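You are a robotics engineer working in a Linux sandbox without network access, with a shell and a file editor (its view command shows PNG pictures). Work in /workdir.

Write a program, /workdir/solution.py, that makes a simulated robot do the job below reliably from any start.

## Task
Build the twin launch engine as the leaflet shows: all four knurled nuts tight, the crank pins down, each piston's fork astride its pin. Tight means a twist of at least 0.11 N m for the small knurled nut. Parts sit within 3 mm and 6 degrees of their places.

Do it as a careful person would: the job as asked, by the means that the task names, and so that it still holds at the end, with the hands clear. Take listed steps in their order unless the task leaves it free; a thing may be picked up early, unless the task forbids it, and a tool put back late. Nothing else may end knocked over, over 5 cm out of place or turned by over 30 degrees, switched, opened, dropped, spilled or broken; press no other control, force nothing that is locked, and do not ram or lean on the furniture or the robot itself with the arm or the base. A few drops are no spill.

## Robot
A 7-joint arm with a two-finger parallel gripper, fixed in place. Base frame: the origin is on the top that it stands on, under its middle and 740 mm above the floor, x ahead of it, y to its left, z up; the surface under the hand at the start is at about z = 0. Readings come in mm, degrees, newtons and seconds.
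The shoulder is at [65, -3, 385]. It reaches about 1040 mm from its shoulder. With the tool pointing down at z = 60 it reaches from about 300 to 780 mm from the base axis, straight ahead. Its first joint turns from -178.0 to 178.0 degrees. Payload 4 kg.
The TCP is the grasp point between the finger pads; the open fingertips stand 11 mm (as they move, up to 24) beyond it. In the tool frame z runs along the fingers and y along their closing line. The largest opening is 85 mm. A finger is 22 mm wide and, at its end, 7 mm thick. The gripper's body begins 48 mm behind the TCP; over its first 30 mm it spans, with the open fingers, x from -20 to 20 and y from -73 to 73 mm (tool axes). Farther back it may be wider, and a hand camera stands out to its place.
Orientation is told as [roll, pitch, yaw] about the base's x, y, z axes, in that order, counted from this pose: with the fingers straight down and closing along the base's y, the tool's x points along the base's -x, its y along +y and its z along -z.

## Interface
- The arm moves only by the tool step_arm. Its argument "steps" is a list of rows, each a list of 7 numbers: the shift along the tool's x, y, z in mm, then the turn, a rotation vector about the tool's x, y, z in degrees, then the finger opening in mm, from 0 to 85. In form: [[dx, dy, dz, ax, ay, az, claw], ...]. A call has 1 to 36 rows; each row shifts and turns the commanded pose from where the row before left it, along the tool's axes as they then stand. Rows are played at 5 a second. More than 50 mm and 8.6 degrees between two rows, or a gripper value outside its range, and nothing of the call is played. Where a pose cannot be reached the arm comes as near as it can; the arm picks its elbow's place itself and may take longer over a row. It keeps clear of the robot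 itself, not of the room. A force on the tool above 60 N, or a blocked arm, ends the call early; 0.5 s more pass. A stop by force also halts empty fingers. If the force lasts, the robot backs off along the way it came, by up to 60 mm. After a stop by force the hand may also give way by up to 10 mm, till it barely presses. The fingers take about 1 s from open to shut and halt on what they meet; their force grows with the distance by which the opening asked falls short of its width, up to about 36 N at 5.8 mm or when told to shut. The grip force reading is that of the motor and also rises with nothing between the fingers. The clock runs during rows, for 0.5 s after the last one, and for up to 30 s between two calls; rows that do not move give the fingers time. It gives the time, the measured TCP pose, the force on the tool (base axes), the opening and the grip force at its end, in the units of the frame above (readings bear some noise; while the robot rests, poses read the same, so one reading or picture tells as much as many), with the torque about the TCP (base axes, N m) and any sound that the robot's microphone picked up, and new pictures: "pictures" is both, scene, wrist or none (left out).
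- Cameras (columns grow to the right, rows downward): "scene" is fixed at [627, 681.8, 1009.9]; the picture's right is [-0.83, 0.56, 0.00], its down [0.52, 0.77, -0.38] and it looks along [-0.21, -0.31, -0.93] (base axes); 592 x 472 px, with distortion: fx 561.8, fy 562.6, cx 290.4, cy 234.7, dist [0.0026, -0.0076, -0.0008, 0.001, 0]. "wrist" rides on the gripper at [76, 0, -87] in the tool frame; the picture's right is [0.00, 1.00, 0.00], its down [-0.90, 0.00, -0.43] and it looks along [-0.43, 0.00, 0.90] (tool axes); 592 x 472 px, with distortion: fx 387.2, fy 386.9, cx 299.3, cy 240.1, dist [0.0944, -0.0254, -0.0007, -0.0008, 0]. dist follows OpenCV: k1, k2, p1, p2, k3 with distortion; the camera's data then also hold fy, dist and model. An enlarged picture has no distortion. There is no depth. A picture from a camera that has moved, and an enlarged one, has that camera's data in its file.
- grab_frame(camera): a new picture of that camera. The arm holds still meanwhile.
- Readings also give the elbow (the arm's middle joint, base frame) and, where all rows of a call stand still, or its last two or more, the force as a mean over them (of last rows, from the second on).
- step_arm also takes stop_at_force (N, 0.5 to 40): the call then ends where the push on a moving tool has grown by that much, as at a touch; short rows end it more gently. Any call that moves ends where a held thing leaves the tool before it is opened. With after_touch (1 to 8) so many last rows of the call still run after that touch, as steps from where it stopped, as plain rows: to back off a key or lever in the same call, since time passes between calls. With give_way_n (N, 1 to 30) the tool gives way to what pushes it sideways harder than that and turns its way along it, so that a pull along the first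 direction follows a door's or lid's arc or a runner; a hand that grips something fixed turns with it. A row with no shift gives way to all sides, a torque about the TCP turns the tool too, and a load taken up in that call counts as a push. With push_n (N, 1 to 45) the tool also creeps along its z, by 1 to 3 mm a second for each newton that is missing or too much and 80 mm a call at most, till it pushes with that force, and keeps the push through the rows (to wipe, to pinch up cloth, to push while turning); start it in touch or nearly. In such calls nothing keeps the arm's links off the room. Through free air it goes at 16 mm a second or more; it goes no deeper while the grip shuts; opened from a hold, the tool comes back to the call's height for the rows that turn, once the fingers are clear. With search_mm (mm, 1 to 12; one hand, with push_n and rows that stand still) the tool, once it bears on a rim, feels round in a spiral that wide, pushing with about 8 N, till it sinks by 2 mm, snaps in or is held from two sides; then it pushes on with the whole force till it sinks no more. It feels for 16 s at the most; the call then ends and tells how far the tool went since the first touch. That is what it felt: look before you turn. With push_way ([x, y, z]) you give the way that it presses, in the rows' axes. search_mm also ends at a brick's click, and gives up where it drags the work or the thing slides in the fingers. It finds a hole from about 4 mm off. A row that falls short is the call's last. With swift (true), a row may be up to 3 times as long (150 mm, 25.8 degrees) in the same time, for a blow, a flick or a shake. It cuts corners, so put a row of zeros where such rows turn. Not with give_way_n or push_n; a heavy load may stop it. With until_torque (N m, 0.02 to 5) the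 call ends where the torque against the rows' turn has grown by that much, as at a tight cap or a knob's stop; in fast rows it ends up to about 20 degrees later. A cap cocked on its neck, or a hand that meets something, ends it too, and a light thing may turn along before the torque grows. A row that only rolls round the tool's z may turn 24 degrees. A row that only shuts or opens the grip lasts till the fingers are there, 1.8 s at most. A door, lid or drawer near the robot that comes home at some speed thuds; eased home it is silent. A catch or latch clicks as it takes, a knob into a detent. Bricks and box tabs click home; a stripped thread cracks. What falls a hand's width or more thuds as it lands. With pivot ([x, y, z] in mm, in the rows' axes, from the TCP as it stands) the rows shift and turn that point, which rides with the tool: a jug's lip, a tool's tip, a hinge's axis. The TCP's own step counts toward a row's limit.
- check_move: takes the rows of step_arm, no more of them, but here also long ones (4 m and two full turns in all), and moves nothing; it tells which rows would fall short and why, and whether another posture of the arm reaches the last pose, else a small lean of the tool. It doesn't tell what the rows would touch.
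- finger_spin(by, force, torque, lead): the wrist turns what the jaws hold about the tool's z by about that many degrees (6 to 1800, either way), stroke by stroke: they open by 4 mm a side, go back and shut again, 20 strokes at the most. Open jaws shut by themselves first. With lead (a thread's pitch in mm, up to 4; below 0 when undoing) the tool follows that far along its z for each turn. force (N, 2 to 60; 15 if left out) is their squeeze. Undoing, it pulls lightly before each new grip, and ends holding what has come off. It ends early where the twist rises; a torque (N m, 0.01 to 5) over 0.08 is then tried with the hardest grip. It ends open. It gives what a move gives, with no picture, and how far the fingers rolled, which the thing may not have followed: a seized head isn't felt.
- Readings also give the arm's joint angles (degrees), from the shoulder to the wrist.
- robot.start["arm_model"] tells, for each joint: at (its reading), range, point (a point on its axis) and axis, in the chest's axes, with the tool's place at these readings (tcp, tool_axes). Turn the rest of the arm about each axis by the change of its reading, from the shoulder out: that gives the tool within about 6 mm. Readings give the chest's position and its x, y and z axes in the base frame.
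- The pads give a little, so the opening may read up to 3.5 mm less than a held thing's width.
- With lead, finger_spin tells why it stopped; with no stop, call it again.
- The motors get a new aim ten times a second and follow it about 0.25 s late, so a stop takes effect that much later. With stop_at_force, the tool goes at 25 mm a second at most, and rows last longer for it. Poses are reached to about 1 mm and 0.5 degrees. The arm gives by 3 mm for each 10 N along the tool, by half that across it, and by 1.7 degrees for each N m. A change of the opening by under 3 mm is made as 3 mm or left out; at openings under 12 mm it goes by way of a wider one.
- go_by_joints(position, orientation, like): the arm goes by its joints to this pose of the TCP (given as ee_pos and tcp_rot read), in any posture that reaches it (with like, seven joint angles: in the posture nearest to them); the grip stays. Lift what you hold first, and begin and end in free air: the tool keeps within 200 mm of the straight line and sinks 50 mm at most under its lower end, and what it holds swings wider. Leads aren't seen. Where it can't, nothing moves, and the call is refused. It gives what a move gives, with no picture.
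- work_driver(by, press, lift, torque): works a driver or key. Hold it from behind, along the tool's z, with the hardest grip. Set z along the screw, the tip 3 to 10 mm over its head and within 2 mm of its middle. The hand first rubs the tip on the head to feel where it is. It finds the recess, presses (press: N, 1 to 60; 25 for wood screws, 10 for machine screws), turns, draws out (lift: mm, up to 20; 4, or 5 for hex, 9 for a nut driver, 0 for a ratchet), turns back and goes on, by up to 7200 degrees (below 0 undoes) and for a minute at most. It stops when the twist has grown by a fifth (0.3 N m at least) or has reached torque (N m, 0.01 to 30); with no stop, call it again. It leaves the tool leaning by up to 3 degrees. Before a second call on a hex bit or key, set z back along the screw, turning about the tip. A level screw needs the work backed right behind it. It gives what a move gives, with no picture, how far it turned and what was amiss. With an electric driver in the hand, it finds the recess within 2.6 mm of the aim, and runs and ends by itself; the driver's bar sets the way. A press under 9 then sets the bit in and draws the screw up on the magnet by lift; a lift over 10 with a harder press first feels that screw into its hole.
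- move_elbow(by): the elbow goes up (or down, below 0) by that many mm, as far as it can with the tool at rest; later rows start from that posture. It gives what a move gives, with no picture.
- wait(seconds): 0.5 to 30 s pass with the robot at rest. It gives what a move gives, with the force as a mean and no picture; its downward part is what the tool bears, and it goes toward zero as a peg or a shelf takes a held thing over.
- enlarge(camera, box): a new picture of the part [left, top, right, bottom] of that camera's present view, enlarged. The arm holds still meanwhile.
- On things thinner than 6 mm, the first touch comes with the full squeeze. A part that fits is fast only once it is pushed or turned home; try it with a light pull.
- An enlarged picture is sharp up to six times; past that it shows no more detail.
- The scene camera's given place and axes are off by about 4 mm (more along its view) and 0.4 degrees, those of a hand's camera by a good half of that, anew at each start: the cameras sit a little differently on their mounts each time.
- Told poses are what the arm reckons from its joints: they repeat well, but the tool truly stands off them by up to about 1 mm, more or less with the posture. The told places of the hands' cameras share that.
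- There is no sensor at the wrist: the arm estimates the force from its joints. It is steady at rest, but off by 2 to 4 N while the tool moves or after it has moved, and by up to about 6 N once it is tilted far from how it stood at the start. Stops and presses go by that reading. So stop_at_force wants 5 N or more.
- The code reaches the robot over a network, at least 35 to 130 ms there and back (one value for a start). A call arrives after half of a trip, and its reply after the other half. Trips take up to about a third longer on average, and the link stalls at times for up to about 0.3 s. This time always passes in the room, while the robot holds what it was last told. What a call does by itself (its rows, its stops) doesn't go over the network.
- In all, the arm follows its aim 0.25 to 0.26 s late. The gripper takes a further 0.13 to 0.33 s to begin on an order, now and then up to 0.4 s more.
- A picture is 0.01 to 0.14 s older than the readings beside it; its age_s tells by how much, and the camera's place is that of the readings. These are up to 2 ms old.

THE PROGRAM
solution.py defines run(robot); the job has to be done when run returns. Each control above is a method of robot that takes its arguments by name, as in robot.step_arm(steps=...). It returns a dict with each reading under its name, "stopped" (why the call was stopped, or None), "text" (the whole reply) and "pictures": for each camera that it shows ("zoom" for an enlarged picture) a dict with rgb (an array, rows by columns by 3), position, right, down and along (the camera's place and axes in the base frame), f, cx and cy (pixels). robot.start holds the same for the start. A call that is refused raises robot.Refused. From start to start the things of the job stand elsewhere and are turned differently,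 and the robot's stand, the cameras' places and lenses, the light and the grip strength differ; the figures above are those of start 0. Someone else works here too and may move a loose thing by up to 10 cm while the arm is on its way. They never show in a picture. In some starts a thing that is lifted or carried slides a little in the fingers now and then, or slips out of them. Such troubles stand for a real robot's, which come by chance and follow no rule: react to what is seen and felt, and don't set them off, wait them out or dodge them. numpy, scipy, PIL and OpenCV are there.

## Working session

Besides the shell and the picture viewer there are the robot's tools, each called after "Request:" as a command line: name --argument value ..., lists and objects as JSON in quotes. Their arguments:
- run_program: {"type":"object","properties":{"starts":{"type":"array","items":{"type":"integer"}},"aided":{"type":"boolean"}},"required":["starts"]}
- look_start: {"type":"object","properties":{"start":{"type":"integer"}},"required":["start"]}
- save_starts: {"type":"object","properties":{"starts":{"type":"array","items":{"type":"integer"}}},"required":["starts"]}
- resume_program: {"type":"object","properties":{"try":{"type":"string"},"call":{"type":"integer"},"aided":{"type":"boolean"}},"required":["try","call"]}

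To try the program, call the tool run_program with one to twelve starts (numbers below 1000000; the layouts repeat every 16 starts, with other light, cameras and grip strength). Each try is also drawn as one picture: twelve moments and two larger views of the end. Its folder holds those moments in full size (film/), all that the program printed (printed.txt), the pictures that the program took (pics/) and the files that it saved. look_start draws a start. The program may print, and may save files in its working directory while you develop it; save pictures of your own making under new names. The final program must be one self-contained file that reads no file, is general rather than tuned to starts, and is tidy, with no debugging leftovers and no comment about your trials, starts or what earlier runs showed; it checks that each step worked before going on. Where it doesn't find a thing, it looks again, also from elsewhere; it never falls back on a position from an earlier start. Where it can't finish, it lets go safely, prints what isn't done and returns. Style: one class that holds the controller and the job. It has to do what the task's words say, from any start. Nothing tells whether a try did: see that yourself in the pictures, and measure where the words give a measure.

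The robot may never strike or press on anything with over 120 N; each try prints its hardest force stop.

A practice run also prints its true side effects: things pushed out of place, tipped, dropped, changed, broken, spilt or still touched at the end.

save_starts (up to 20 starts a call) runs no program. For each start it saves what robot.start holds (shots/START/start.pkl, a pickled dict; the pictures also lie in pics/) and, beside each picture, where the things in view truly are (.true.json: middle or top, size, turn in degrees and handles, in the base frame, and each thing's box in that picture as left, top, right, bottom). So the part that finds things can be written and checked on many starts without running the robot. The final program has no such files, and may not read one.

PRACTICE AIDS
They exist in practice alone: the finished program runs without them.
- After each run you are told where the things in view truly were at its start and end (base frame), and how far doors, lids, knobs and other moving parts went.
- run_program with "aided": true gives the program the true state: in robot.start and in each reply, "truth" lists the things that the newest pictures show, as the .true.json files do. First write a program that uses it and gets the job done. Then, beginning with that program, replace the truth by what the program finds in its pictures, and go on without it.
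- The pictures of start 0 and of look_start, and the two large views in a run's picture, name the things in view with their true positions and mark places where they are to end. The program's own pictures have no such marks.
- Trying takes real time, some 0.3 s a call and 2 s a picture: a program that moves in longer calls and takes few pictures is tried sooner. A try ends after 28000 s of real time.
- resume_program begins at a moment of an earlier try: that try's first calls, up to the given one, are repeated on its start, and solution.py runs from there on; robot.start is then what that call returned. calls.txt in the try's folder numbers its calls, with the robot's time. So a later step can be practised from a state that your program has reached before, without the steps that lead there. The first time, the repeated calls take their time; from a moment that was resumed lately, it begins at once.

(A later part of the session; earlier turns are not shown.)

```bash
cd /workdir; cat src/10_head.py src/25_parts.py
```

```text
"""Builds the twin launch engine: finds each part with the cameras, plans a grip and fits it.

Lengths are in mm, angles in degrees, poses are 4 x 4 matrices in the robot's base frame.
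"""
import itertools
from functools import lru_cache
from types import SimpleNamespace as Record

import cv2
import numpy as np
from scipy import ndimage
from scipy.linalg import block_diag
from scipy.spatial.transform import Rotation

X, Y, Z = np.eye(3)
BOTH = (-1, 1)


# ---------------------------------------------------------------- poses

def shift(*vector):
    pose = np.eye(4)
    pose[:3, 3] = vector
    return pose


def turn(axis, angle):
    pose = np.eye(4)
    pose[:3, :3] = cv2.Rodrigues(np.asarray(axis, float) * np.radians(angle))[0]
    return pose


def frame(position, axes):
    pose = shift(*position)
    pose[:3, :3] = axes
    return pose


def inverse(pose):
    return frame(-pose[:3, 3] @ pose[:3, :3], pose[:3, :3].T)


def carry(pose, points):
    return np.asarray(points) @ pose[:3, :3].T + pose[:3, 3]


def within(pose, points):
    return (np.asarray(points) - pose[:3, 3]) @ pose[:3, :3]


def turn_vector(axes):
    return np.degrees(Rotation.from_matrix(axes).as_rotvec())


def nudged(pose, step):
    """The pose shifted by step[:3] and turned about its origin by step[3:] (radians)."""
    return frame(pose[:3, 3] + step[:3], cv2.Rodrigues(np.array(step[3:], float))[0] @ pose[:3, :3])


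def length(vectors):
    return np.linalg.norm(vectors, axis=-1)


def unit(vectors):
    return vectors / (length(vectors)[..., None] + 1e-12)


def angle_between(a, b):
    return np.degrees(np.arccos(np.clip(np.dot(a, b), -1, 1)))


def tilt_of(poses):
    """How far the z axes of poses are from pointing straight down."""
    return np.degrees(np.arccos(np.clip(-poses[..., 2, 2], -1, 1)))


def grid(*ranges):
    return np.stack(np.meshgrid(*ranges, indexing="ij"), -1).reshape(-1, len(ranges))


# ---------------------------------------------------------------- solids

def rod(colour, radius, low, high, at=(0, 0), axis=2, bevel=0.0):
    """A cylinder along one axis. The colour "hole" cuts; a bevel below 0 is a countersink."""
    axes = np.roll(np.eye(3), axis + 1, 0)
    return Record(colour=colour, round=True, bevel=bevel, pose=frame(axes @ [*at, (low + high) / 2], axes),
                  half=np.array([radius, radius, abs(high - low) / 2]))


def box(colour, x, y, z, pose=np.eye(4)):
    """A block. Each extent is a (low, high) pair or a half width."""
    ends = np.array([e if isinstance(e, tuple) else (-e, e) for e in (x, y, z)], float)
    return Record(colour=colour, round=False, bevel=0.0, pose=pose @ shift(*ends.mean(1)),
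                  half=np.abs(ends[:, 1] - ends[:, 0]) / 2)


def solid_distance(solid, points):
    local = np.abs(within(solid.pose, points))
    if solid.round:
        a, b = np.hypot(local[..., 0], local[..., 1]) - solid.half[0], local[..., 2] - solid.half[2]
        plain = np.hypot(np.maximum(a, 0), np.maximum(b, 0)) + np.minimum(np.maximum(a, b), 0)
        return np.maximum(plain, (a + b + solid.bevel) * 0.707) if solid.bevel > 0 else plain
    local -= solid.half
    return length(np.maximum(local, 0)) + np.minimum(local.max(-1), 0)


def distance(shape, points):
    """Signed distance from a shape's surface."""
    result = np.min([solid_distance(s, points) for s in shape.solids], 0)
    for hole in shape.holes:
        result = np.maximum(result, -solid_distance(hole, points))
    return result


def ray_span(solid, origins, ways, shrink):
    """Where rays enter and leave a solid; they miss where the first exceeds the second."""
    start, way = within(solid.pose, origins).T, (ways @ solid.pose[:3, :3]).T + 1e-9
    half = (solid.half - shrink)[:, None]
    a, b = (-half - start) / way, (half - start) / way
    low, high = np.minimum(a, b), np.maximum(a, b)
    if not solid.round:
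        return low.max(0), high.min(0)
    square = way[0] ** 2 + way[1] ** 2
    middle = -(start[0] * way[0] + start[1] * way[1]) / square
    root = np.sqrt(np.maximum(middle ** 2 - (start[0] ** 2 + start[1] ** 2 - half[0] ** 2) / square, 0))
    return np.maximum(low[2], middle - root), np.minimum(high[2], middle + root)


def hidden(shape, points, eye, swell=0.0):
    """Which points the shape hides from the eye."""
    ways = eye - points
    far = length(ways)
    ways = ways / far[:, None]
    result = np.zeros(len(points), bool)
    low, high = ray_span(shape.bounds, points, ways, -swell - 0.1)
    near = np.flatnonzero(np.minimum(high, far) > np.maximum(low, 0))
    if len(near):
        points, ways, far = points[near], ways[near], far[near]
        gaps = [ray_span(h, points, ways, swell - 0.15) for h in shape.holes]
        for solid in shape.solids:
            low, high = ray_span(solid, points, ways, 0.1 + solid.bevel / 2 - swell)
            low, high = np.maximum(low, 0), np.minimum(high, far)
            hit = high > low + 0.05
            for enter, leave in gaps:
                hit &= (enter > low + 0.9) | (leave < high - 0.9)
            result[near] |= hit
    return result


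def spread(half, step):
    count = max(1, round(2 * half / step))
    return ((np.arange(count) + 0.5) / count * 2 - 1) * half


def ring(radius, step):
    angles = np.linspace(0.05, 2 * np.pi + 0.05, max(8, int(2 * np.pi * radius / step)), endpoint=False)
    return np.c_[np.cos(angles), np.sin(angles), 0 * angles]


def solid_edges(solid, step):
    """Points on a solid's sharp edges, and the edges' directions."""
    half, bevel, found = solid.half, solid.bevel, []
    if solid.round:
        rims = {(half[0] - bevel, half[2]), (half[0], half[2] - abs(bevel))}
        for (radius, height), side in itertools.product(sorted(rims), BOTH):
            out = ring(radius, step)
            found.append((out * radius + side * height * Z, np.cross(Z, out)))
    else:
        for axis, a, b in itertools.product(range(3), BOTH, BOTH):
            points = np.roll(grid(spread(half[axis], step) / half[axis], [a], [b]), axis, 1) * half
            found.append((points, np.tile(np.eye(3)[axis], (len(points), 1))))
    points, ways = map(np.vstack, zip(*found))
    return carry(solid.pose, points), ways @ solid.pose[:3, :3].T


def solid_skin(solid, step):
    """Points spread over a solid's faces."""
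    half = solid.half
    if solid.round:
        found = [ring(half[0], step) * half[0] + z * Z for z in spread(half[2], step)]
        found += [ring(r, step) * r + side * half[2] * Z for side in BOTH
                  for r in spread(half[0] / 2, step) + half[0] / 2]
    else:
        found = [grid(*[[-h, h] if i == axis else spread(h, step) for i, h in enumerate(half)])
                 for axis in range(3)]
    return carry(solid.pose, np.vstack(found))


def make_shape(items, step=1.0):
    """A body of solids and holes, with the samples that sight and clearance checks need."""
    shape = Record(solids=[s for s in items if s.colour != "hole"],
                   holes=[s for s in items if s.colour == "hole"], step=step)
    points, ways = map(np.vstack, zip(*[solid_edges(s, step) for s in items]))
    keep = distance(shape, points) > -0.12
    keep &= np.min([solid_distance(s, points) for s in shape.solids], 0) < 0.12
    keep &= distance(shape, points) < 0.12
    shape.edges, shape.ways = points[keep], ways[keep]
    shape.flanks = np.array([[*carry(s.pose, z * Z), *(side * s.pose[:3, 2]), s.half[0]]
                             for s in shape.solids if s.round for side in BOTH
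                             for z in spread(s.half[2] - s.bevel, step)]).reshape(-1, 7)
    skins = [solid_skin(s, 2.5 * step) for s in shape.solids]
    colours = np.concatenate([[s.colour] * len(p) for s, p in zip(shape.solids, skins)])
    keep = np.abs(distance(shape, np.vstack(skins))) < 0.1
    shape.skin, shape.colours = np.vstack(skins)[keep], colours[keep]
    shape.normals = unit(np.transpose([distance(shape, shape.skin + way) - distance(shape, shape.skin - way)
                                       for way in 0.1 * np.eye(3)]))
    shape.points = np.vstack([shape.skin, shape.edges[::2]])
    shape.bounds = box("", *zip(shape.edges.min(0), shape.edges.max(0)))
    shape.middle = shape.bounds.pose[:3, 3]
    shape.radius = length(shape.edges - shape.middle).max()
    return shape


def outline(shape, eyes, every=1):
    """Edge and contour points, their directions and whether they show, for each of the eyes."""
    eyes = np.reshape(eyes, (-1, 1, 3))
    flanks = shape.flanks[::every | 1]
    centre, axis, radius = flanks[:, :3], flanks[:, 3:6], flanks[:, 6:]
    away = eyes - centre
    away -= axis * (away * axis).sum(-1, keepdims=True)
    sine = np.minimum(radius / (length(away)[..., None] + 1e-9), 1)
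    away = unit(away)
    contour = centre + radius * (sine * away + np.sqrt(1 - sine ** 2) * np.cross(axis, away))
    edges = shape.edges[::every | 1]
    points = np.concatenate([np.broadcast_to(edges, (len(eyes), *edges.shape)), contour], 1)
    shows = ~hidden(shape, points.reshape(-1, 3), np.repeat(eyes[:, 0], points.shape[1], 0))
    shows = shows.reshape(points.shape[:2])
    shows[:, len(edges):] &= sine[..., 0] < 0.9
    return points, np.vstack([shape.ways[::every | 1], axis]), shows



# ---------------------------------------------------------------- grips and seats

def grips(width, point, across, pitches, depths, offsets=(0, -4, 4, -7, 7), cost=0.0, above=Z, single=False):
    """Tool poses in a part's frame: from above and closing along `across`, then pitched about that.

    The fingertips reach a depth beyond the point, and the pads stand off its middle by an offset.
    A single grip does not repeat with the turns that leave the part alike.
    """
    plain = frame(point, np.array([np.cross(above, across), across, -above]).T)
    return [Record(pose=plain @ turn(Y, pitch) @ shift(offset, 0, depth - fingertip(width)), width=width, single=single,
                   contact=np.array([-offset, 0, fingertip(width) - depth]), cost=cost + abs(offset) / 8 + 0.4 * number)
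            for pitch in pitches for number, depth in enumerate(depths) for offset in offsets]


def crank_grips():
    """By the sleeve; else across a pair of webs, or along both pairs on the side of the pins."""
    found = []
    for side in BOTH:
        found += grips(19.8, (0, 0, 0), side * Y, (0, -12, 12), (6, 3.5), (0,))
        found += grips(69.8, (0, 0, -12), side * X, range(-90, 91, 6), (5,), (-5.5, 5.5), 1.5, single=True)
        for x, roll in itertools.product((-24, 24), (0, 80, -80)):
            _, across, above = turn(X, roll)[:3, :3].T
            width = 26.7 if roll else 19.6
            found += grips(width, (x, 0, -3.6 * bool(roll)), side * across, (0,), (5,), (0,), 1.5, above, True)
    return found


def spins(axis, step, flips=False):
    return np.array([turn(axis, angle) @ flip for angle in np.arange(0, 360, step)
                     for flip in (np.eye(4), turn(X, 180))[:1 + flips]])


HALF_TURN, FULL_TURN = range(-90, 91, 15), range(-180, 180, 15)
ANY_REST = [(lean, 45, 0) for lean in (0, 90, 180)]

# For each kind of part:
#   axis, round, ends_alike: its main axis, and its symmetry about and along that axis
#   lies, lies_oddly: the pitch of that axis and the roll about it, plainly or against something
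#   alike: the turns that leave it as it is, as far as gripping and fitting go
#   rests: the leans of its up axis at which it may be set down, with their tolerance and cost
PARTS = {
    "crank": Record(
        count=1, axis=0, round=False, ends_alike=False, alike=spins(X, 7.5), up=X, rests=[(90, 8, 0)],
        lies=[(0, 0), (0, 78), (0, -78)], lies_oddly=((0, 7, -7, 15, -15, 23, -23, 32, -32), (0, 78, -78)),
        grips=crank_grips()),
    "platform": Record(
        count=1, axis=0, round=False, ends_alike=True, alike=spins(Z, 180, True), up=Z, rests=[(0, 12, 0)],
        lies=[(0, 0)], lies_oddly=((0, 10, 20, 30), (0, 15, -15, 30, -30, 90)),
        grips=[grip for x in (0, -20, 20)
               for grip in grips(56, (x, 0, 0), Y, range(-45, 46, 15), (7, 3), (0, -6, 6), abs(x) / 15)]),
    "piston": Record(
        count=2, axis=2, round=False, ends_alike=False, alike=spins(Z, 180), up=Z, rests=[(90, 10, 0)],
        lies=[(3, 90)], lies_oddly=((4, -7, 15, -15, 25, -25, 35, -35), (90, 0)),
        grips=[grip for angle in range(0, 180, 15) for grip in
               grips(8, (0, 0, 143), carry(turn(Z, angle), Y), HALF_TURN, (6, 3), (0, -6, 6), min(angle, 180 - angle) / 90)]),
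    "wheel": Record(
        count=1, axis=2, round=True, ends_alike=True, alike=spins(Z, 7.5, True), up=Z, rests=[(90, 4, 0), (0, 10, 6)],
        lies=[(0, 0), (90, 0)], lies_oddly=(range(0, 91, 15), (0,)),
        grips=grips(71.8, (0, 0, 0), Y, HALF_TURN, (8, 5))),
    "pillar": Record(
        count=4, axis=2, round=True, ends_alike=True, alike=spins(Z, 15, True), up=Z, rests=[(90, 10, 0)],
        lies=[(0, 0)], lies_oddly=((0, 10, 20, 30, 42, 55, 90), (0,)),
        grips=grips(12, (0, 0, 30), Y, HALF_TURN, (8, 4), (0, -6, 6))),
    "cylinder": Record(
        count=2, axis=2, round=True, ends_alike=False, alike=spins(Z, 15), up=Z, rests=[(0, 8, 0), (90, 10, 6)],
        lies=[(90, 0), (0, 0)], lies_oddly=(HALF_TURN, (0,)),
        grips=grips(37, (0, 0, 42), Y, FULL_TURN, (9,), (0,)) + grips(37, (0, 0, 19), Y, FULL_TURN, (8,), (0,), 1)),
    "keep": Record(
        count=2, axis=1, round=False, ends_alike=True, alike=spins(Z, 180), up=Z, rests=[(0, 32, 0), (90, 20, 6)],
        lies=[(0, 0), (0, 90), (0, -90)], lies_oddly=((0, 12, 24), (0, 22, -22, 90, -90, 180)),
        grips=grips(57.7, (0, 0, 0), Y, FULL_TURN, (3.5, 1.5)) + [
            grip for y in (-20, 20, 0) for grip in grips(15.7, (0, y, 0), X, HALF_TURN, (3.5, 1.5), cost=0.5)]),
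    "head": Record(
        count=2, axis=2, round=True, ends_alike=False, alike=spins(Z, 15), up=Z, rests=[(0, 25, 0), (90, 45, 6)],
        lies=[(90, 0)], lies_oddly=(HALF_TURN, (0,)),
        grips=grips(18, (0, 0, 16.5), Y, HALF_TURN, (4, 2)) + grips(38, (0, 0, 8.5), Y, FULL_TURN, (5, 2), cost=1)),
    "nut": Record(
        count=4, axis=2, round=True, ends_alike=False, alike=spins(Z, 15), up=Z, rests=[(0, 25, 0), (90, 20, 6)],
        lies=[(90, 0)], lies_oddly=((-90, 0, 45, 68), (0,)),
        grips=grips(16.9, (0, 0, 1), Y, FULL_TURN, (2.6, 4.5))),
}


def seat(kind, place, entries, guides, mouth, way=-Z, pose=np.eye(4), proud=0.0):
    """Where a part belongs on the engine, and the way that it goes on.

    Pushed on, it stays proud of its place by so much; entries tell how far before that it meets its
    guides, and mouth at what height these are best seen.
    """
    return Record(kind=kind, pose=shift(*place) @ pose, entries=entries, guides=guides, mouth=mouth, way=way,
                  proud=proud)


PITCH = 0.8
SEATS = ([seat("crank", (0, 0, SHAFT_HEIGHT), [24], ("bed",), 66)]
         + [seat("keep", (62 * a, 0, 71.85), [23], ("bed",), 72) for a in BOTH]
         + [seat("nut", (*at, 83.7), [5.5], ("bed", "keep"), 84, proud=5.5) for at in STUDS]
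         + [seat("wheel", (90.8, 0, SHAFT_HEIGHT), [28], ("bed", "keep"), 66, -X, turn(Y, 90))]
         + [seat("pillar", (*at, 84.8), [8], ("bed",), 55) for at in SOCKETS]
         + [seat("platform", (0, 0, 129.3), [8], ("bed", "pillar"), 130)]
         + [seat("cylinder", (24 * a, 0, 127.3), [7], ("platform",), 135) for a in BOTH]
         + [seat("piston", (24 * a, 0, 48), [131, 43], ("platform", "cylinder"), 175) for a in BOTH]
         + [seat("head", (24 * a, 0, 172.3), [25], ("platform", "cylinder"), 175) for a in BOTH])


def lean_of(kind, pose):
    """The angle between a part's up axis and the vertical."""
    lean = angle_between(pose[:3, :3] @ PARTS[kind].up, Z)
    return min(lean, 180 - lean) if kind == "platform" or PARTS[kind].ends_alike and PARTS[kind].round else lean


def nearest_alike(kind, pose, model):
    """The same part in the same place, with its frame turned as near to the model's as symmetry allows."""
    if kind != "crank":
        pose = max((pose @ alike for alike in PARTS[kind].alike), key=lambda p: (p * model)[:3, :3].sum())
    if PARTS[kind].round:
        x, y, _ = model[:3, 0] @ pose[:3, :3]
        pose = pose @ turn(Z, np.degrees(np.arctan2(y, x)))
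    return pose


def misfit(kind, pose, model):
    """How far a part is from a pose, in mm and in degrees."""
    pose, middle = nearest_alike(kind, pose, model), SHAPES[kind].middle * (kind != "crank")
    return length(carry(pose, middle) - carry(model, middle)), length(turn_vector(pose[:3, :3] @ model[:3, :3].T))


def squared(kind, pose):
    """The pose set exactly upright or flat if it is nearly so, else None."""
    up = pose[2, :3]
    plain = np.eye(3)[np.abs(up).argmax()] * np.sign(up)
    if PARTS[kind].round and abs(up[2]) < 0.5:
        plain = unit(up * (1, 1, 0))
    angle = angle_between(up, plain)
    if angle > 7 or kind == "crank":
        return None
    middle = SHAPES[kind].middle
    return pose @ shift(*middle) @ turn(unit(np.cross(plain, up)), angle) @ shift(*-middle)
```

```bash
cd /workdir; cat src/70_job.py | head -330
```

```text
    # ------------------------------------------------------------ planning grips

    def standoff(self, thing, tool):
        """How far the tool backs off along itself till its fingertips are clear of a part."""
        return fingertip(20) + 12 - within(tool, carry(thing.pose, thing.shape.edges))[:, 2].min()

    def rate_pick(self, thing, tool, width):
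        """The cost and the opening for taking a part at a tool pose, or None."""
        closed = hand_shape(round(width))
        least = self.hand_room(tool, width, thing)
        if least < 0.6 or distance(thing.shape, within(thing.pose, carry(tool, closed.probes))).min() < -0.9:
            return None
        reached = self.posture(tool)
        back = self.standoff(thing, tool)
        if not reached or not self.posture(tool @ shift(0, 0, -back)) or not postures(shift(0, 0, 25) @ tool):
            return None
        options = []
        for spare in (12, 7, 4):
            opening = min(width + spare, FULL_OPENING)
            room = least
            for step in np.linspace(0, back, 2 + int(back / 12)):
                if room > 0.5:
                    room = min(room, self.hand_room(tool @ shift(0, 0, -step), opening))
            if room > 0.5:
                options.append((reached[0] + 2.5 / room, opening))
                if room > min(least, spare / 2) - 1:
                    break
        return min(options, default=None)

    def fitting(self, thing, seat, grasp, width):
        """The cost and the part's pose on the engine for the handiest way to fit what is so held, or None."""
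        options = []
        back = -self.way_to(seat) * (seat.entries[0] + 12)
        poses = shift(0, 0, seat.proud) @ seat.pose @ PARTS[seat.kind].alike
        tools = self.bed.pose @ poses @ inverse(grasp)
        tilts, slants = tilt_of(tools), tilt_of(tools @ CAMERA)
        for number in np.flatnonzero((tilts < tilts.min() + 5) & (slants < 58)):
            tool = tools[number]
            reached = self.posture(tool)
            if reached and self.posture(shift(*back) @ tool):
                room = self.hand_room(tool, width + 6, thing)
                for clear in (shift(*back / 2) @ tool, shift(*back) @ tool, tool @ shift(0, 0, -20)):
                    if room > 0.5:
                        room = min(room, self.hand_room(clear, width + 3, thing))
                if room > 0.5:
                    awkward = tilts[number] / 25 + (max(0, slants[number] - 30) / 25) ** 2 + abs(reached[1][6]) / 200
                    options.append((reached[0] + awkward + 1.5 / room, poses[number]))
        return min(options, key=lambda option: option[0], default=None)

    @staticmethod
    def restings(kind, grasp, width, rests=None):
        """Ways to set down what is so held: costs, and tool poses over the origin of a level top."""
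        hand, options = hand_shape(round(min(width + 6, FULL_OPENING))), []
        for tool in [FINGERS_DOWN @ turn(Y, tilt) for tilt in range(-65, 66, 5)]:
            points = carry(tool @ grasp, SHAPES[kind].edges)
            tool = shift(*-points.mean(0)[:2], -points[:, 2].min()) @ tool
            drop = max(0, 1.2 - (carry(tool, hand.probes)[:, 2] - hand.room).min())
            lean = lean_of(kind, tool @ grasp)
            options += [(cost + 1.5 * abs(lean - wanted) / spare + drop / 2 + tilt_of(tool) / 60,
                         shift(0, 0, drop) @ tool)
                        for wanted, spare, cost in rests or PARTS[kind].rests
                        if abs(lean - wanted) <= spare and drop < (9 if rests else 4)]
        return sorted(options, key=lambda option: option[0])

    def eased(self, thing, grip, tool, trials):
        """The room and the pose that random trials find near a cramped grip, which may end a little askew."""
        contact, tip, random = carry(tool, grip.contact), fingertip(grip.width), np.random.default_rng(0)
        axis, best = thing.pose[:3, 2], Record(room=-np.inf, tool=tool, width=grip.width, askew=0)
        for size in np.r_[0, np.geomspace(1, 0.15, trials)]:
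            twist, (dx, dz) = random.normal(0, 9 * size, 3), random.normal(0, 2 * size, 2)
            trial = shift(*contact) @ turn(twist, 1) @ shift(*-contact) @ best.tool @ shift(dx, 0, dz)
            x, _, z = within(trial, contact)
            askew = (abs(90 - angle_between(trial[:3, 1], axis)) if PARTS[thing.kind].round
                     else angle_between(trial[:3, 1], tool[:3, 1]))
            if abs(x) < 9 and grip.contact[2] - 3 < z < min(grip.contact[2] + 3, tip - 1.5) and askew * grip.width < 170:
                room = min(reach_left(trial) / 5, self.hand_room(trial, grip.width, thing),
                           self.hand_room(trial, grip.width + 5)) - askew / 25
                if room > best.room:
                    best = Record(room=room, tool=trial, width=grip.width, askew=askew)
        return best

    @staticmethod
    def choices(thing):
        """The grips on a part that are within reach and not too slanted, the plainest first."""
        part = PARTS[thing.kind]
        tools = thing.pose @ part.alike[:, None] @ np.array([grip.pose for grip in part.grips])
        priors = tilt_of(tools) / 30 + 3 * np.abs(tools[..., 2, 1]) + [grip.cost for grip in part.grips]
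        usable = (tilt_of(tools) < 68) & (reach_left(tools) > 0)
        usable[1:, [grip.single for grip in part.grips]] = False
        return sorted((Record(prior=priors[alike, number], number=number, grip=part.grips[number], tool=tools[alike, number])
                       for alike, number in np.argwhere(usable)), key=lambda choice: choice.prior)

    def best_grip(self, thing, choices, seat=None):
        """The handiest of the grips that can put a part on a seat or, with no seat given, set it down."""
        sequels, found = {}, []
        for choice in choices:
            grip, number = choice.grip, choice.number
            if choice.prior > min([plan.cost - 1 for plan in found] + [20]) or len(found) > 40:
                break
            if sequels.get(number, True) is None:
                continue
            if not hasattr(choice, "rated"):
                choice.rated = self.rate_pick(thing, choice.tool, grip.width)
            if choice.rated and number not in sequels:
                grasp = inverse(grip.pose)
                sequels[number] = (self.fitting(thing, seat, grasp, grip.width) if seat else
                                   next(iter(self.restings(thing.kind, grasp, grip.width)), None))
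            if choice.rated and sequels[number]:
                found.append(Record(cost=choice.prior + choice.rated[0] + sequels[number][0], tool=choice.tool,
                                    width=grip.width, opening=choice.rated[1], direct=seat is not None))
        return min(found, key=lambda plan: plan.cost, default=None)

    def cramped_grip(self, thing, choices):
        """Any grip that gets a part out of a tight spot."""
        roomiest = sorted(choices[::1 + len(choices) // 400], key=lambda c: -self.eased(thing, c.grip, c.tool, 0).room)
        for plan in sorted((self.eased(thing, c.grip, c.tool, 500) for c in roomiest[:6]), key=lambda plan: -plan.room):
            rated = self.rate_pick(thing, plan.tool, plan.width)
            if rated:
                plan.cost, plan.opening, plan.direct = *rated, False
                return plan
        return None

    def plan(self, thing, seat):
        """The best grip on a part: one that can fit it, or else one that can set it down more handily."""
        choices = self.choices(thing)
        return self.best_grip(thing, choices, seat) or self.best_grip(thing, choices) or self.cramped_grip(thing, choices)

    # ------------------------------------------------------------ taking and letting go

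    def reach(self, goal):
        """Travels to a pose; one that it cannot get to is left out of the next plans."""
        if not self.travel(goal):
            self.barred.append(goal)
            raise InterruptedError("the arm found no free way")

    def grip(self, thing, tool, width, opening):
        """Shuts the fingers on a part, at a tool pose that a last look corrects."""
        grip = inverse(thing.pose) @ tool
        back = shift(0, 0, -self.standoff(thing, tool))
        self.set_claw(opening)
        self.reach(tool @ back)
        view = self.snap_thing(thing, 6)
        seen = judge([view], thing.shape, thing.pose, self.others(thing), self.wood, leeway((3, 3, 0.01), 0.01), COARSE)
        log("  pre", seen.score, seen.colour, seen.pose[:3, 3] - thing.pose[:3, 3])
        if seen.worth < 0.17 or length(seen.pose[:3, 3] - thing.pose[:3, 3]) > 3:
            self.lose(thing, "is no longer where it was")
        goal = seen.pose @ grip @ inverse(view.tool) @ self.tool
        if self.move(goal, 5, stop_at_force=12):
            self.set_claw(0)
            self.width = width
            log("  closed", self.opening, width, self.reply["finger_force"])
            if self.grip_holds():
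                self.held, self.grasp = thing, inverse(grip)
                return
            self.set_claw(opening)
        self.move(goal @ back)
        raise InterruptedError(f"the fingers did not get hold of the {thing.kind}")

    def lift(self):
        """Lifts the held part clear of the holder or the place that it stood in."""
        thing = self.held
        stowed = self.room(carry(shift(0, 0, 12) @ thing.pose, thing.shape.points)).min() < 2
        if not self.move(shift(0, 0, 22 + 10 * stowed) @ self.aim, 3, stop_at_force=25):
            raise InterruptedError(f"the {thing.kind} is caught on something")
        self.look_in_hand()

    def look_in_hand(self):
        """Measures how the held part sits in the fingers, where it may have slid. Tells whether it could."""
        thing = self.held
        view = self.snap_thing(thing, 8)
        pads, tip = leeway((3, 0.3, 3), (0.6, 8, 0.6), view.tool[:3, :3]), shift(0, 0, fingertip(self.width) - 4)
        slides = sorted(grid([0, -5, 5], [0, 5, 10], [0, -8, 8, -20, 20]), key=lambda slide: length(slide / (5, 5, 8)))
        best = None
        for x, z, angle in slides:
            start = view.tool @ tip @ shift(x, 0, z) @ turn(Y, angle) @ inverse(tip) @ self.grasp
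            found = judge([view], thing.shape, start, self.others(thing), self.wood, pads, COARSE)
            best = found if best is None or found.worth > 1.1 * best.worth else best
            if best.worth > 0.42:
                break
        grasp = inverse(view.tool) @ best.pose
        log("  hand", self.opening, best.score, best.colour, (x, z, angle), grasp[:3, 3] - self.grasp[:3, 3], turn_vector(grasp[:3, :3] @ self.grasp[:3, :3].T))
        if best.worth > 0.2:
            self.grasp = grasp
        thing.pose = view.tool @ self.grasp
        return best.worth > 0.2

    def let_go(self):
        """Opens the fingers and backs away from the part."""
        thing, self.held = self.held, None
        thing.pose = self.tool @ self.grasp
        spare = next((s for s in (14, 10) if self.hand_room(self.tool, self.width + s, thing) > 1), 6)
        self.set_claw(self.width + spare)
        self.move(self.aim @ shift(0, 0, -self.standoff(thing, self.aim)), 8)

    def parking(self, seat):
        """A tool pose for setting the held part down on the board, handy for its seat if one is given, or None."""
        thing, radius = self.held, self.held.shape.radius
        places = carry(self.kit, grid(np.arange(-340, 341, 15), np.arange(-160, 91, 15), [BOARD_TOP]))
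        edge = -solid_distance(box("", 370, (-190, 120), 500), within(self.kit, places))
        free = np.min([edge] + [distance(t.shape, within(t.pose, places + height * Z))
                                for t in self.others(thing) if t.kind != "board" for height in (5, 40)], 0)
        costs = (60 / np.maximum(free - 0.8 * radius, 1) + np.abs(length(places[:, :2] - SHOULDER[:2]) - 480) / 150
                 + length(places - self.tool[:3, 3]) / 600)
        hold = thing.kind, self.grasp, self.width
        restings = (self.restings(*hold) or self.restings(*hold, ANY_REST))[:3]
        options = [(costs[place] + cost, shift(*places[place]) @ turn(Z, yaw) @ resting)
                   for place in np.argsort(costs)[:60:3] for cost, resting in restings for yaw in range(0, 360, 30)]
        rated = []
        for cost, tool in sorted(options, key=lambda option: option[0]):
            reached = self.posture(tool)
            if (reached and self.room(carry(tool @ self.grasp, thing.shape.points) + 4 * Z).min() > 3
                    and min(self.hand_room(tool @ shift(0, 0, -back), self.width + 8) for back in (0, 20, 40)) > 0.5):
                lying = self.new_thing(thing.kind, tool @ self.grasp)
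                sequel = seat and self.best_grip(lying, self.choices(lying), seat)
                rated.append((cost + reached[0] + (sequel.cost if sequel else 12), tool))
            if len(rated) > 12:
                break
        return min(rated, key=lambda option: option[0], default=(0, None))[1]

    def set_down(self, seat=None):
        """Puts the held part on a free piece of the board."""
        tool, before, edges = self.parking(seat), self.grasp, self.held.shape.edges
        log("  park", tool is not None and within(self.kit, tool[:3, 3]), tool is not None and lean_of(self.held.kind, tool @ self.grasp))
        if tool is None:
            raise InterruptedError(f"there is no room to set the {self.held.kind} down")
        self.reach(shift(0, 0, 25) @ tool)
        self.look_in_hand()
        sunk = carry(tool @ before, edges)[:, 2].min() - carry(tool @ self.grasp, edges)[:, 2].min()
        if self.move(shift(0, 0, sunk + 4) @ tool, 6, stop_at_force=8):
            self.move(shift(0, 0, sunk) @ tool, 1, stop_at_force=6)
        self.let_go()

    # ------------------------------------------------------------ fitting

    def way_to(self, seat):
        return self.bed.pose[:3, :3] @ seat.way

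    def engine_shape(self, things):
        """One shape, in the engine's frame, for some of the things that make up the engine."""
        return make_shape([Record(**{**vars(solid), "pose": inverse(self.bed.pose) @ thing.pose @ solid.pose})
                           for thing in things for solid in thing.shape.solids + thing.shape.holes], 1.3)

    def find_engine(self):
        """Measures anew where the bed, which is loose on the board, stands."""
        views, points = [], carry(self.bed.pose, self.bed.shape.points)
        for _ in range(3):
            if self.look_at(points, 330, views, self.bed):
                views.append(self.snap_thing(self.bed, 60))
        bed, level = self.bed, leeway((10, 10, 0.01), (0.01, 0.01, 4))
        poses, offsets = [bed.pose @ turn(Z, yaw) for yaw in range(-30, 31, 3)], grid(*[np.arange(-104, 105, 4)] * 2, [0])
        starts = [bed.pose] + best_of(sweep(views, bed.shape, poses, offsets, 4, 250), poses, offsets, 4)
        found = max((fit(views, bed.shape, start, self.others(bed), level, (6, *COARSE)) for start in starts),
                    key=lambda result: result.score)
        log("  engine", found.score, within(self.kit, found.pose[:3, 3]), turn_vector(found.pose[:3, :3] @ self.kit[:3, :3].T))
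        if found.score < 0.25:
            raise InterruptedError("the engine bed could not be measured")
        pose = shift(*found.pose[:3, 3]) @ turn(Z, np.degrees(np.arctan2(found.pose[1, 0], found.pose[0, 0])))
        for thing in self.things:
            if thing.seat:
                thing.pose = pose @ inverse(self.bed.pose) @ thing.pose
        self.bed.pose, self.engine_lost = pose, False

    def sight_engine(self, seat):
        """The engine's pose, going by the parts around a seat as the camera now sees them."""
        engine, guides = self.bed.pose, [thing for kind in seat.guides for thing in self.fitted(kind)]
        view = self.snap(carry(engine @ shift(*seat.pose[:2, 3], seat.mouth), grid([-55, 55], [-45, 45], [-25, 0])))
        others = [thing for thing in self.things if not any(thing is guide for guide in guides)]
        found = fit([view], self.engine_shape(guides), engine, others, leeway((2, 2, 0.005), 0.01), (3, *FINE))
        log("  guide", found.score, found.extent, within(engine, found.pose[:3, 3]))
        if found.score < 0.22 or length(found.pose[:2, 3] - engine[:2, 3]) > 2.5:
            self.engine_lost = True
            raise InterruptedError("the engine is not where it was")
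        return found.pose

    def line_up(self, seat, place):
        """The tool pose that puts the held part on its seat, going by what the camera sees of both."""
        if not self.look_in_hand():
            raise InterruptedError(f"it cannot be seen how the {seat.kind} is held")
        pose = self.sight_engine(seat) @ place
        if PARTS[seat.kind].round:
            pose = nearest_alike(seat.kind, pose, self.held.pose)
        elif seat.kind == "crank":
            _, y, z = self.held.pose[:3, 2] @ pose[:3, :3]
            pose = pose @ turn(X, np.degrees(np.arctan2(-y, z)))
        return pose @ inverse(self.held.pose) @ self.tool

    def push(self, goal, way, depth, stride):
        """Pushes the held part on till it is depth before its place. Tells how far before its place it is."""
        for force in (7, 12):
            if self.move(shift(*-way * depth) @ goal, stride, stop_at_force=force):
                break
            log("  stop", within(goal, self.tool[:3, 3]), self.reply["ft_force"])
            if (goal[:3, 3] - self.tool[:3, 3]) @ way < max(depth, 0) + 1:
                break
        return (goal[:3, 3] - self.tool[:3, 3]) @ way

    def slide_on(self, seat, place, feel):
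        """Takes the held part past its guides, feeling for them if need be. Tells whether it went home."""
        way, goal = self.way_to(seat), self.line_up(seat, place)
        for entry in seat.entries:
            if self.push(goal, way, entry + 3, 4) > entry + 6:
                return False
            goal = self.line_up(seat, place)
            self.move(shift(*-way * (entry + 2)) @ goal, 2, stop_at_force=12)
            past = max(entry - 6, 1)
            if self.push(goal, way, past, 1.2) > past + 2.5:
                if not feel:
                    return False
                self.call("step_arm", steps=[[0] * 7] * 3, push_n=8, search_mm=3, push_way=(way @ self.tool[:3, :3]).tolist())
                self.aim = self.tool
                goal = shift(*way * ((goal[:3, 3] - self.tool[:3, 3]) @ way)) @ self.tool
        self.push(goal, way, 2, 2.5)
        short = self.push(goal, way, -3, 1)
        log("  home", seat.kind, short, within(goal, self.tool[:3, 3]), self.reply["ft_force"])
        return short < np.clip(entry / 3, 3.5, 6)

    def insert(self, seat, place):
        """Brings the held part to its seat and pushes it home, or else draws it back."""
        way, home = self.way_to(seat), False
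        self.reach(shift(*-way * (seat.entries[0] + 12)) @ self.bed.pose @ place @ inverse(self.grasp))
        start = self.aim[:3, 3]
        self.former.append(self.new_thing(seat.kind, self.bed.pose @ place))
        try:
            home = self.slide_on(seat, place, self.held.failures > 1)
        finally:
            if self.held and not home:
                self.move(shift(*way * ((start - self.aim[:3, 3]) @ way)) @ self.aim, 3, stop_at_force=25)
        if not home:
            raise InterruptedError(f"the {seat.kind} did not go home")
```

```bash
cd /workdir; cat src/70_job.py | tail -n +331
```

```text
    def sight(self, thing):
        """A fit of a part close to the hand, which also tells where it is in the tool's frame."""
        view = self.snap_thing(thing, 7)
        found = judge([view], thing.shape, thing.pose, self.others(thing), self.wood, leeway(2, 3), COARSE)
        found.in_tool = inverse(view.tool) @ found.pose
        return found

    def turn_nut(self, angle, strokes):
        """Turns the nut between the fingers in strokes, following its thread."""
        rows = angle // 24
        stroke = ([[0, 0, 0, 0, 0, 0, 0]] + [[0, 0, 0.1 * (row % 2), 0, 0, 24, 0] for row in range(rows)]
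                  + [[0, 0, 0, 0, 0, 0, self.claw]] + [[0, 0, 0, 0, 0, -24, self.claw]] * rows)
        if not self.call("step_arm", steps=stroke * strokes)["stopped"]:
            self.aim = self.aim @ shift(0, 0, 0.1 * (rows // 2) * strokes)

    def tighten(self, nut, seat):
        """Runs a nut down its stud with the tool on the stud's axis, and tightens it."""
        hold = shift(0, 0, fingertip(17) - 1)
        tools = [shift(*nut.pose[:3, 3] + 18 * Z) @ hold @ turn(Z, yaw) @ FINGERS_DOWN for yaw in range(0, 360, 15)]
        upright = min(tools, key=lambda tool: abs(postures(tool)[0][1][6] - 96) if postures(tool) else np.inf)
        self.set_claw(26)
        self.reach(upright)
        tight = False
        for number in range(12):
            seen = self.sight(nut)
            height = seen.pose[2, 3] - seat.pose[2, 3]
            log("  nut", seen.score, height, seen.in_tool[:3, 3], self.reply["ft_force"])
            if seen.worth < 0.17:
                self.move(shift(0, 0, 18) @ self.aim)
                self.lose(nut, "is no longer on its stud")
            nut.pose = seen.pose
            if tight:
                break
            self.move(hold @ frame(carry(self.tool, seen.in_tool[:3, 3]), upright[:3, :3]), 5, stop_at_force=10)
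            if height > 2.6 and number < 6:
                self.turn_nut(192, 2)
            else:
                tight = "twist" in str(self.call("finger_spin", by=800, lead=PITCH, torque=0.12)["stopped"])
                self.aim = self.tool
                if tight:
                    self.turn_nut(72, 2)
            nut.pose[2, 3] = self.tool[2, 3] - hold[2, 3]
        self.move(shift(0, 0, 18) @ self.aim)
        if not tight or height > 3.5:
            raise InterruptedError("the nut did not get tight")
        nut.pose = self.bed.pose @ seat.pose

    def true_crank(self):
        """Slides and rolls the crank by its sleeve till it lies centred with its pins down."""
        crank, seat = self.fitted("crank")[0], SEATS[0]
        before, springback = 90, 0
        for _ in range(6):
            self.set_claw(FULL_OPENING)
            views = self.close_views(crank)
            engine = fit(views, self.bed.shape, self.bed.pose, self.others(self.bed), leeway((2, 2, 0.005), 0.01)).pose
            bearings = leeway((3, 0.01, 0.01), (20, 0.01, 0.01), engine[:3, :3])
            found = max((fit(views, crank.shape, engine @ seat.pose @ turn(X, roll), self.others(crank), bearings, COARSE)
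                         for roll in range(0, 360, 30)), key=lambda result: result.score)
            place = inverse(engine @ seat.pose) @ found.pose
            crank.pose = self.bed.pose @ seat.pose @ place
            slid, roll = place[0, 3], np.degrees(np.arctan2(place[2, 1], place[1, 1]))
            log("  crank", found.score, slid, roll)
            if found.score < 0.25:
                break
            if abs(slid) < 1 and abs(roll) < 3:
                return
            before, springback = roll, springback + 0.7 * roll * (abs(before) < 20 and abs(roll) < 20)
            half = np.clip((roll + springback) / 2, -30, 30)
            poses = [[self.bed.pose @ seat.pose @ shift(x, 0, 0) @ turn(X, lean) @ turn(Z, yaw) @ FINGERS_DOWN
                      @ shift(0, 0, 4 - fingertip(20)) for x, lean in ((slid, half), (0, -half))] for yaw in (0, 180)]
            poses = [pair for pair in poses if all(map(self.posture, pair))]
            if not poses:
                break
            first, last = min(poses, key=lambda pair: self.posture(pair[0])[0])
            self.grip(crank, first, 19.8, 32)
            pivot, steps = shift(0, 0, fingertip(20) - 4), 1 + int(abs(half) / 3)
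            start = self.aim @ pivot
            for share in np.linspace(0, 1, steps + 1)[1:]:
                axis = self.bed.pose[:3, 0]
                self.move(frame(start[:3, 3] - share * slid * axis, (turn(axis, -2 * half * share) @ start)[:3, :3])
                          @ inverse(pivot), 10)
            self.let_go()
        raise InterruptedError("the crank could not be set with its pins down")

    # ------------------------------------------------------------ the job

    def fetch(self, seat):
        """Picks up a part for a seat. Tells whether the grip is meant to fit it."""
        if not self.loose(seat.kind) or self.last_seen is not None:
            self.look_for_missing()
        if not self.loose(seat.kind):
            raise InterruptedError(f"no {seat.kind} was found")
        thing = min(self.loose(seat.kind), key=lambda t: (t.failures, length(t.pose[:3, 3] - self.kit[:3, 3])))
        self.set_claw(FULL_OPENING)
        self.inspect(thing)
        plan = self.plan(thing, seat)
        log("plan", plan and (plan.cost, plan.direct, plan.width, plan.opening, angle_between(plan.tool[:3, 2], -Z)))
        thing.failures += 1
        if plan is None:
            raise InterruptedError(f"the {thing.kind} cannot be gripped where it lies")
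        self.grip(thing, plan.tool, plan.width, plan.opening)
        thing.failures = 0
        self.lift()
        return plan.direct

    def sits(self, thing, place, views, plainly=True):
        """Whether the pictures show a part at its place. One that shows only in part is held to less."""
        there, near = (judge(views, thing.shape, start, self.others(thing), self.wood, leeway(2, 3), reaches)
                       for start, reaches in ((place, FINE), (thing.pose, COARSE)))
        best = there if there.worth > 0.88 * near.worth else near
        off, askew = misfit(thing.kind, best.pose, place)
        log("  sits", best.worth, best.colour, best.pose[:3, 3] - place[:3, 3], off, askew, there.worth, near.worth, best.extent)
        return off < 3.5 and (best.worth > 0.2 and (askew < 6 or thing.kind == "crank") if plainly else best.worth > 0.14)

    def fit_part(self, seat):
        """Puts a part on a seat, or at least sets it down so that it can be gripped more handily."""
        if not self.held and not self.fetch(seat):
            return self.set_down(seat)
        thing, place = self.held, shift(0, 0, seat.proud) @ seat.pose
        thing.failures += 1
        chosen = self.fitting(thing, seat, self.grasp, self.width) if thing.failures < 4 else None
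        if chosen is None:
            thing.failures = 0
            return self.set_down(seat)
        self.insert(seat, chosen[1])
        self.let_go()
        thing.failures = 0
        view = self.snap_thing(thing, 7)
        if not self.sits(thing, self.sight_engine(seat) @ place, [view]):
            self.set_claw(FULL_OPENING)
            if not self.sits(thing, self.bed.pose @ place, self.close_views(thing)):
                raise InterruptedError(f"the {seat.kind} does not sit right")
        thing.seat, thing.pose, self.barred = seat, self.bed.pose @ place, []

    def step(self, seat):
        """Works at a step of the leaflet. Tells whether it is done."""
        if self.engine_lost:
            self.find_engine()
        if not self.on_seat(seat):
            self.fit_part(seat)
        thing = self.on_seat(seat)
        if thing and seat.kind == "nut":
            self.tighten(thing, seat)
        if thing and seat.kind in ("crank", "wheel"):
            self.true_crank()
        return thing is not None

    def on_seat(self, seat):
        return next((thing for thing in self.things if thing.seat is seat), None)

    def attempt(self, action, *arguments):
        """Tries an action once. Tells whether it ran through and did not say that it is unfinished."""
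        try:
            return action(*arguments) is not False
        except (InterruptedError, self.robot.Refused) as trouble:
            log("TROUBLE", trouble)
            self.trouble = str(trouble)
            return False

    def persist(self, times, action, *arguments):
        return any(self.attempt(action, *arguments) for _ in range(times))

    def misplaced(self):
        """The fitted parts that a last look from three sides does not show on their seats."""
        views, points = [], np.vstack([carry(t.pose, t.shape.points) for t in self.things if t.seat])
        self.set_claw(FULL_OPENING)
        for _ in range(3):
            if self.look_at(points, 330, views):
                self.call("wait", seconds=0.5)
                views.append(self.snap(points))
        engine = fit(views, self.bed.shape, self.bed.pose, self.others(self.bed), leeway((2, 2, 0.005), 0.3), COARSE).pose
        return [t.kind for t in self.things if t.seat and not self.sits(t, engine @ t.seat.pose, views, False)]

    def stand_back(self):
        """Lets go of what is still held, on the board if it can, and takes the hand clear."""
        if self.held and not self.persist(3, lambda: self.set_down() if self.held else None):
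            self.move(shift(0, 0, -self.aim[2, 3]) @ self.aim, 5, stop_at_force=6)
            self.let_go()
        self.move(self.raised(self.aim, 400))

    def build(self):
        """Does the whole job, and prints what is not done."""
        undone = list(SEATS)
        if self.persist(3, self.find_kit) and self.persist(3, self.survey):
            while undone and self.persist(12, self.step, undone[0]):
                undone.pop(0)
        if undone:
            print(f"Not done, because {self.trouble}:", ", ".join(seat.kind for seat in undone))
        else:
            self.attempt(lambda: print("Out of place at the last look:", ", ".join(self.misplaced()) or "nothing"))
        self.persist(2, self.stand_back)


def run(robot):
    EngineBuilder(robot).build()
```

```bash
cd /workdir; cat src/60_find.py
```

```text
    # ------------------------------------------------------------ finding the kit

    def spot_kit(self, view):
        """The kit's rough pose if this picture shows it."""
        whole = make_shape(SHAPES["bed"].solids[:5] + SHAPES["board"].solids + SHAPES["rests"].solids, 3.0)
        offsets = grid(*[np.arange(-48, 49, 4)] * 2, [0])
        found = []
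        for middle in red_patches(view, 40)[:3]:
            poses = [shift(*middle[:2], 0) @ turn(Z, yaw) for yaw in range(0, 360, 2)]
            for pose in best_of(sweep([view], whole, poses, offsets, 4, 250), poses, offsets, 3):
                found.append(fit([view], whole, pose, prior=leeway((20, 20, 1), (0.02, 0.02, 5)), reaches=(8, 5, 3)))
        best = max(found, key=lambda result: result.score, default=None)
        return best.pose if best and best.score > 0.33 else None

    def find_kit(self):
        """Finds the engine bed, and calibrates the hand camera on it."""
        self.move(self.raised(self.aim, 400))
        scene = self.snap(camera="scene")
        pose = self.spot_kit(scene)
        for heading in (15, 50, -20, 80, -50):
            place = turn(Z, heading)
            if pose is None and self.look_from(carry(place, [420, 0, 560]), carry(place, [520, 0, 0])):
                pose = self.spot_kit(self.snap())
        if pose is None:
            raise InterruptedError("the engine bed was not found")
        self.place_kit(pose, [scene])
        bed, views, target = SHAPES["bed"], [], carry(pose, 50 * Z)
        for yaw, height in zip(np.arange(0, 360, 60), (225, 340) * 3):
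            if self.look_from(target + carry(turn(Z, yaw), [-0.4 * height, 0, height]), target, [yaw]):
                views.append(self.snap_thing(self.bed))
        level = leeway((10, 10, 0.01), (0.01, 0.01, 2))
        rough = max((fit(views, bed, shift(x, y, -pose[2, 3]) @ pose, prior=level, reaches=(6, 5))
                     for x, y in grid([-7, 0, 7], [-7, 0, 7])), key=lambda result: result.score)
        found = fit(views, bed, rough.pose, (), leeway((4, 4, 0.3), (0.005, 0.005, 1.2)), (5, 4, 3, 2, 1, 0.4), True)
        log("kit", found.score, found.pose[:3, 3], found.mount[:3, 3], turn_vector(found.mount[:3, :3]))
        if found.score < 0.3:
            raise InterruptedError("the engine bed could not be measured")
        self.mount = found.mount
        self.place_kit(found.pose, [scene, self.snap(camera="scene")])

    def place_kit(self, pose, views):
        """Enters the kit, with its tall parts in their holders till they have been looked for."""
        self.kit = pose
        self.things[1:] = [self.new_thing(kind, pose) for kind in ("bed", "board", "rests", "sill")]
        self.bed = self.things[1]
        self.things.append(self.new_thing("leaflet", find_leaflet(views, pose)))
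        self.things += [self.new_thing(kind, pose @ shift(*at)) for kind, at in STOWED]

    # ------------------------------------------------------------ finding the parts

    def overview(self):
        """Pictures that show every place of the work area from at least two sides."""
        views, stations = [], np.arange(-380, 381, 190)
        for side, stations in ((70, stations), (-130, stations[::-1])):
            for station in stations:
                target = carry(self.kit, [station, -10, 0])
                wanted = carry(self.kit, [station, side, 450])
                inward = unit((SHOULDER - wanted) * (1, 1, 0))
                if any(self.look_from(wanted + drawn * inward, target) for drawn in (0, 50, -50, 100, 160)):
                    views += [self.snap(carry(self.kit, grid([station - 115, station + 115], across, [0, 40])))
                              for across in ([-240, 0], [-10, 230])]
        return views

    def views_around(self, place, half=140):
        """Pictures of the surroundings of a place from three sides."""
        views = []
        for _ in range(3):
            if self.look_at(place * (1, 1, 0) + grid([-40, 40], [-40, 40], [20]), 2.8 * half, views):
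                views += [self.snap(place * (1, 1, 0) + grid([-8 * a, half * a], [-8 * b, half * b], [0, 40]))
                          for a in BOTH for b in BOTH]
        return views

    def missing(self):
        counts = {kind: part.count - sum(t.kind == kind for t in self.things) for kind, part in PARTS.items()}
        return {kind: count for kind, count in counts.items() if count > 0}

    def forget(self, thing):
        self.things = [other for other in self.things if other is not thing]

    def lose(self, thing, how):
        """Gives up what is known of a part's place, and interrupts whatever was going on."""
        self.forget(thing)
        self.held, self.last_seen = None, thing.pose[:3, 3]
        raise InterruptedError(f"the {thing.kind} {how}")

    def roll_call(self, views):
        """Forgets the loose parts that are no longer where the pictures should show them."""
        for thing in self.loose():
            shown = best_views(views, carry(thing.pose, thing.shape.middle), self.others(thing), 3)
            if shown and thing is not self.held:
                found = judge(shown, thing.shape, thing.pose, self.others(thing), self.wood, leeway(1.5, 2), (2.5, 1))
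                if found.extent > 4 * thing.shape.radius and (found.worth < 0.17 or found.colour < 0.2):
                    log("gone", thing.kind, found.score, found.colour, found.extent)
                    self.forget(thing)

    def search(self, views, levels):
        """Looks for the missing parts in the pictures: the large ones, and those that lie plainly, first."""
        self.roll_call(views)
        area = chart(views, self.things, self.kit, self.wood, levels)
        if area.cloth.sum() > 3000 and not any(thing.kind == "cloth" for thing in self.things):
            low, high = np.percentile(grid(*AREA)[area.cloth.ravel()], (6, 94), axis=0)
            folds = make_shape([box("cloth", (low[0], high[0]), (low[1], high[1]), (0, 20))], 8.0)
            self.things.append(self.new_thing("cloth", self.kit, folds))
        for odd, least in ((False, 0.36), (True, 0.33), (True, 0.2)):
            for kind, count in self.missing().items():
                for found in self.candidates(views, area, kind, odd):
                    if count and found.worth > least and self.can_lie(SHAPES[kind], found.pose):
                        log("found", kind, within(self.kit, found.middle), lean_of(kind, found.pose), found.score, found.colour)
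                        self.things.append(self.new_thing(kind, found.pose))
                        taken = np.zeros_like(area.cloth)
                        taken[cell_of(within(self.kit, carry(found.pose, SHAPES[kind].points)))] = True
                        taken = ndimage.binary_dilation(taken, iterations=3)
                        area.busy[:, taken], area.unseen[:, taken], count = 0, True, count - 1

    def can_lie(self, shape, pose, skip=None):
        """Whether a part could rest so: over the table, on something, and in nothing."""
        points = carry(pose, shape.points[::2])
        rooms, middle = self.room(points, skip, 9.0), carry(pose, shape.middle)
        apart = all((distance(other.shape, within(other.pose, points)) < 1).mean() < 0.1 for other in self.loose()
                    if other is not skip and length(other.pose[:3, 3] - middle) < 200)
        return apart and within(self.kit, middle)[1] > AREA[1][0] and rooms.min() < 7 and np.percentile(rooms, 10) > -3

    def candidates(self, views, area, kind, odd):
        """The poses at which the pictures may show a kind of part, the best first."""
        shape, results = SHAPES[kind], []
        known = [thing for thing in self.others(None) if thing.kind != "cloth"]
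        guesses = [(0.7, thing.pose) for thing in self.former[-3:] if thing.kind == kind]
        for spot, oddly in itertools.product(spots_in(area), {False, odd}):
            guesses += likely_poses(views, kind, spot, area, known, self.kit, oddly)
        tried = []
        for rough, pose in sorted(guesses, key=lambda guess: -guess[0]):
            middle = carry(pose, shape.middle)
            if rough > 0.42 and len(tried) < 4 * PARTS[kind].count + 6 + 4 * len(area.levels) and sum(length(middle - m) < 10 for m in tried) < 2 + odd:
                tried.append(middle)
                found = judge(best_views(views, middle, known, 4), shape, pose, known, self.wood,
                              leeway(4, 10), (3, 1.5, 0.8))
                found.middle = carry(found.pose, shape.middle)
                found.worth *= 0.7 ** sum(length(found.middle - place) < 10 for place in self.decoys)
                if found.colour > 0.25:
                    results.append(found)
        return sorted(results, key=lambda result: -result.worth)

    def survey(self, levels=GROUND):
        views = self.overview()
        if self.wood is None:
            self.wood = wood_colour(views, self.kit)
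        self.search(views, levels)

    def look_for_missing(self):
        """Searches around where a part was last seen, then everywhere, while one is unaccounted for."""
        place, self.last_seen = self.last_seen, None
        self.move(self.raised(self.aim, self.aim[2, 3] + 30))
        self.set_claw(FULL_OPENING)
        if place is not None:
            over_engine = length(within(self.kit, place)[:2]) < 170
            self.search(self.views_around(place), GROUND + ENGINE_LEVELS * bool(over_engine))
        if self.missing():
            self.survey(GROUND + ENGINE_LEVELS)

    def measure(self, thing, views):
        """The best fit of a loose part near its known place, in its known attitude or another one."""
        shape, others = thing.shape, self.others(thing)
        middle = carry(thing.pose, shape.middle)
        turns = [np.eye(4)]
        if shape.radius < 40:
            turns += [turn(thing.pose[:3, 1], 180)] + [turn(way, 18 * side) for way in (X, Y) for side in BOTH]
        starts = [shift(*middle) @ turned @ shift(*-middle) @ thing.pose for turned in turns]
        if thing.kind == "crank":
            starts = [thing.pose @ turn(Z, end) @ turn(X, roll) for end in (0, 180) for roll in (0, -40, 40, 180)]
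        fits = [judge(views, shape, start, others, self.wood, leeway(4, 12), COARSE) for start in starts]
        if max(found.worth for found in fits) < 0.47:
            spot = within(self.kit, middle) * (1, 1, carry(thing.pose, shape.edges)[:, 2].min() > 22)
            fits += [judge(views, shape, start, others, self.wood, leeway(4, 12), COARSE) for odd in (False, True)
                     for _, start in likely_poses(views, thing.kind, spot, None, others, self.kit, odd)]
        log("  measure", [round(f.worth, 2) for f in fits])
        best = max(fits, key=lambda found: (found.worth - 0.2) * found.extent)
        level = squared(thing.kind, best.pose)
        if level is not None:
            in_slot = thing.kind == "piston" and level[2, 2] > 0.9
            level = frame(level[:3, 3], self.kit[:3, :3]) if in_slot else level
            level = judge(views, shape, level, others, self.wood, leeway(10, 0.02) if in_slot else LEVEL, FINE)
            best = level if level.worth > (0.8 if in_slot else 0.92) * best.worth else best
        return best

    def close_views(self, thing):
        """Close pictures of a part from two sides."""
        views, points = [], carry(thing.pose, thing.shape.points)
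        for _ in range(2):
            if self.look_at(points, 165 + thing.shape.radius, views, thing):
                views.append(self.snap_thing(thing, 9))
        return views

    def inspect(self, thing):
        """Measures a loose part by a close look."""
        views = self.close_views(thing)
        found = self.measure(thing, views)
        log("inspect", thing.kind, len(views), within(self.kit, found.pose[:3, 3]), lean_of(thing.kind, found.pose), found.score, found.colour, misfit(thing.kind, found.pose, thing.pose))
        if found.worth < 0.3 or not self.can_lie(thing.shape, found.pose, thing):
            self.decoys.append(carry(thing.pose, thing.shape.middle))
            self.lose(thing, "is no longer where it was")
        thing.pose = found.pose
        self.former.append(self.new_thing(thing.kind, thing.pose))
```

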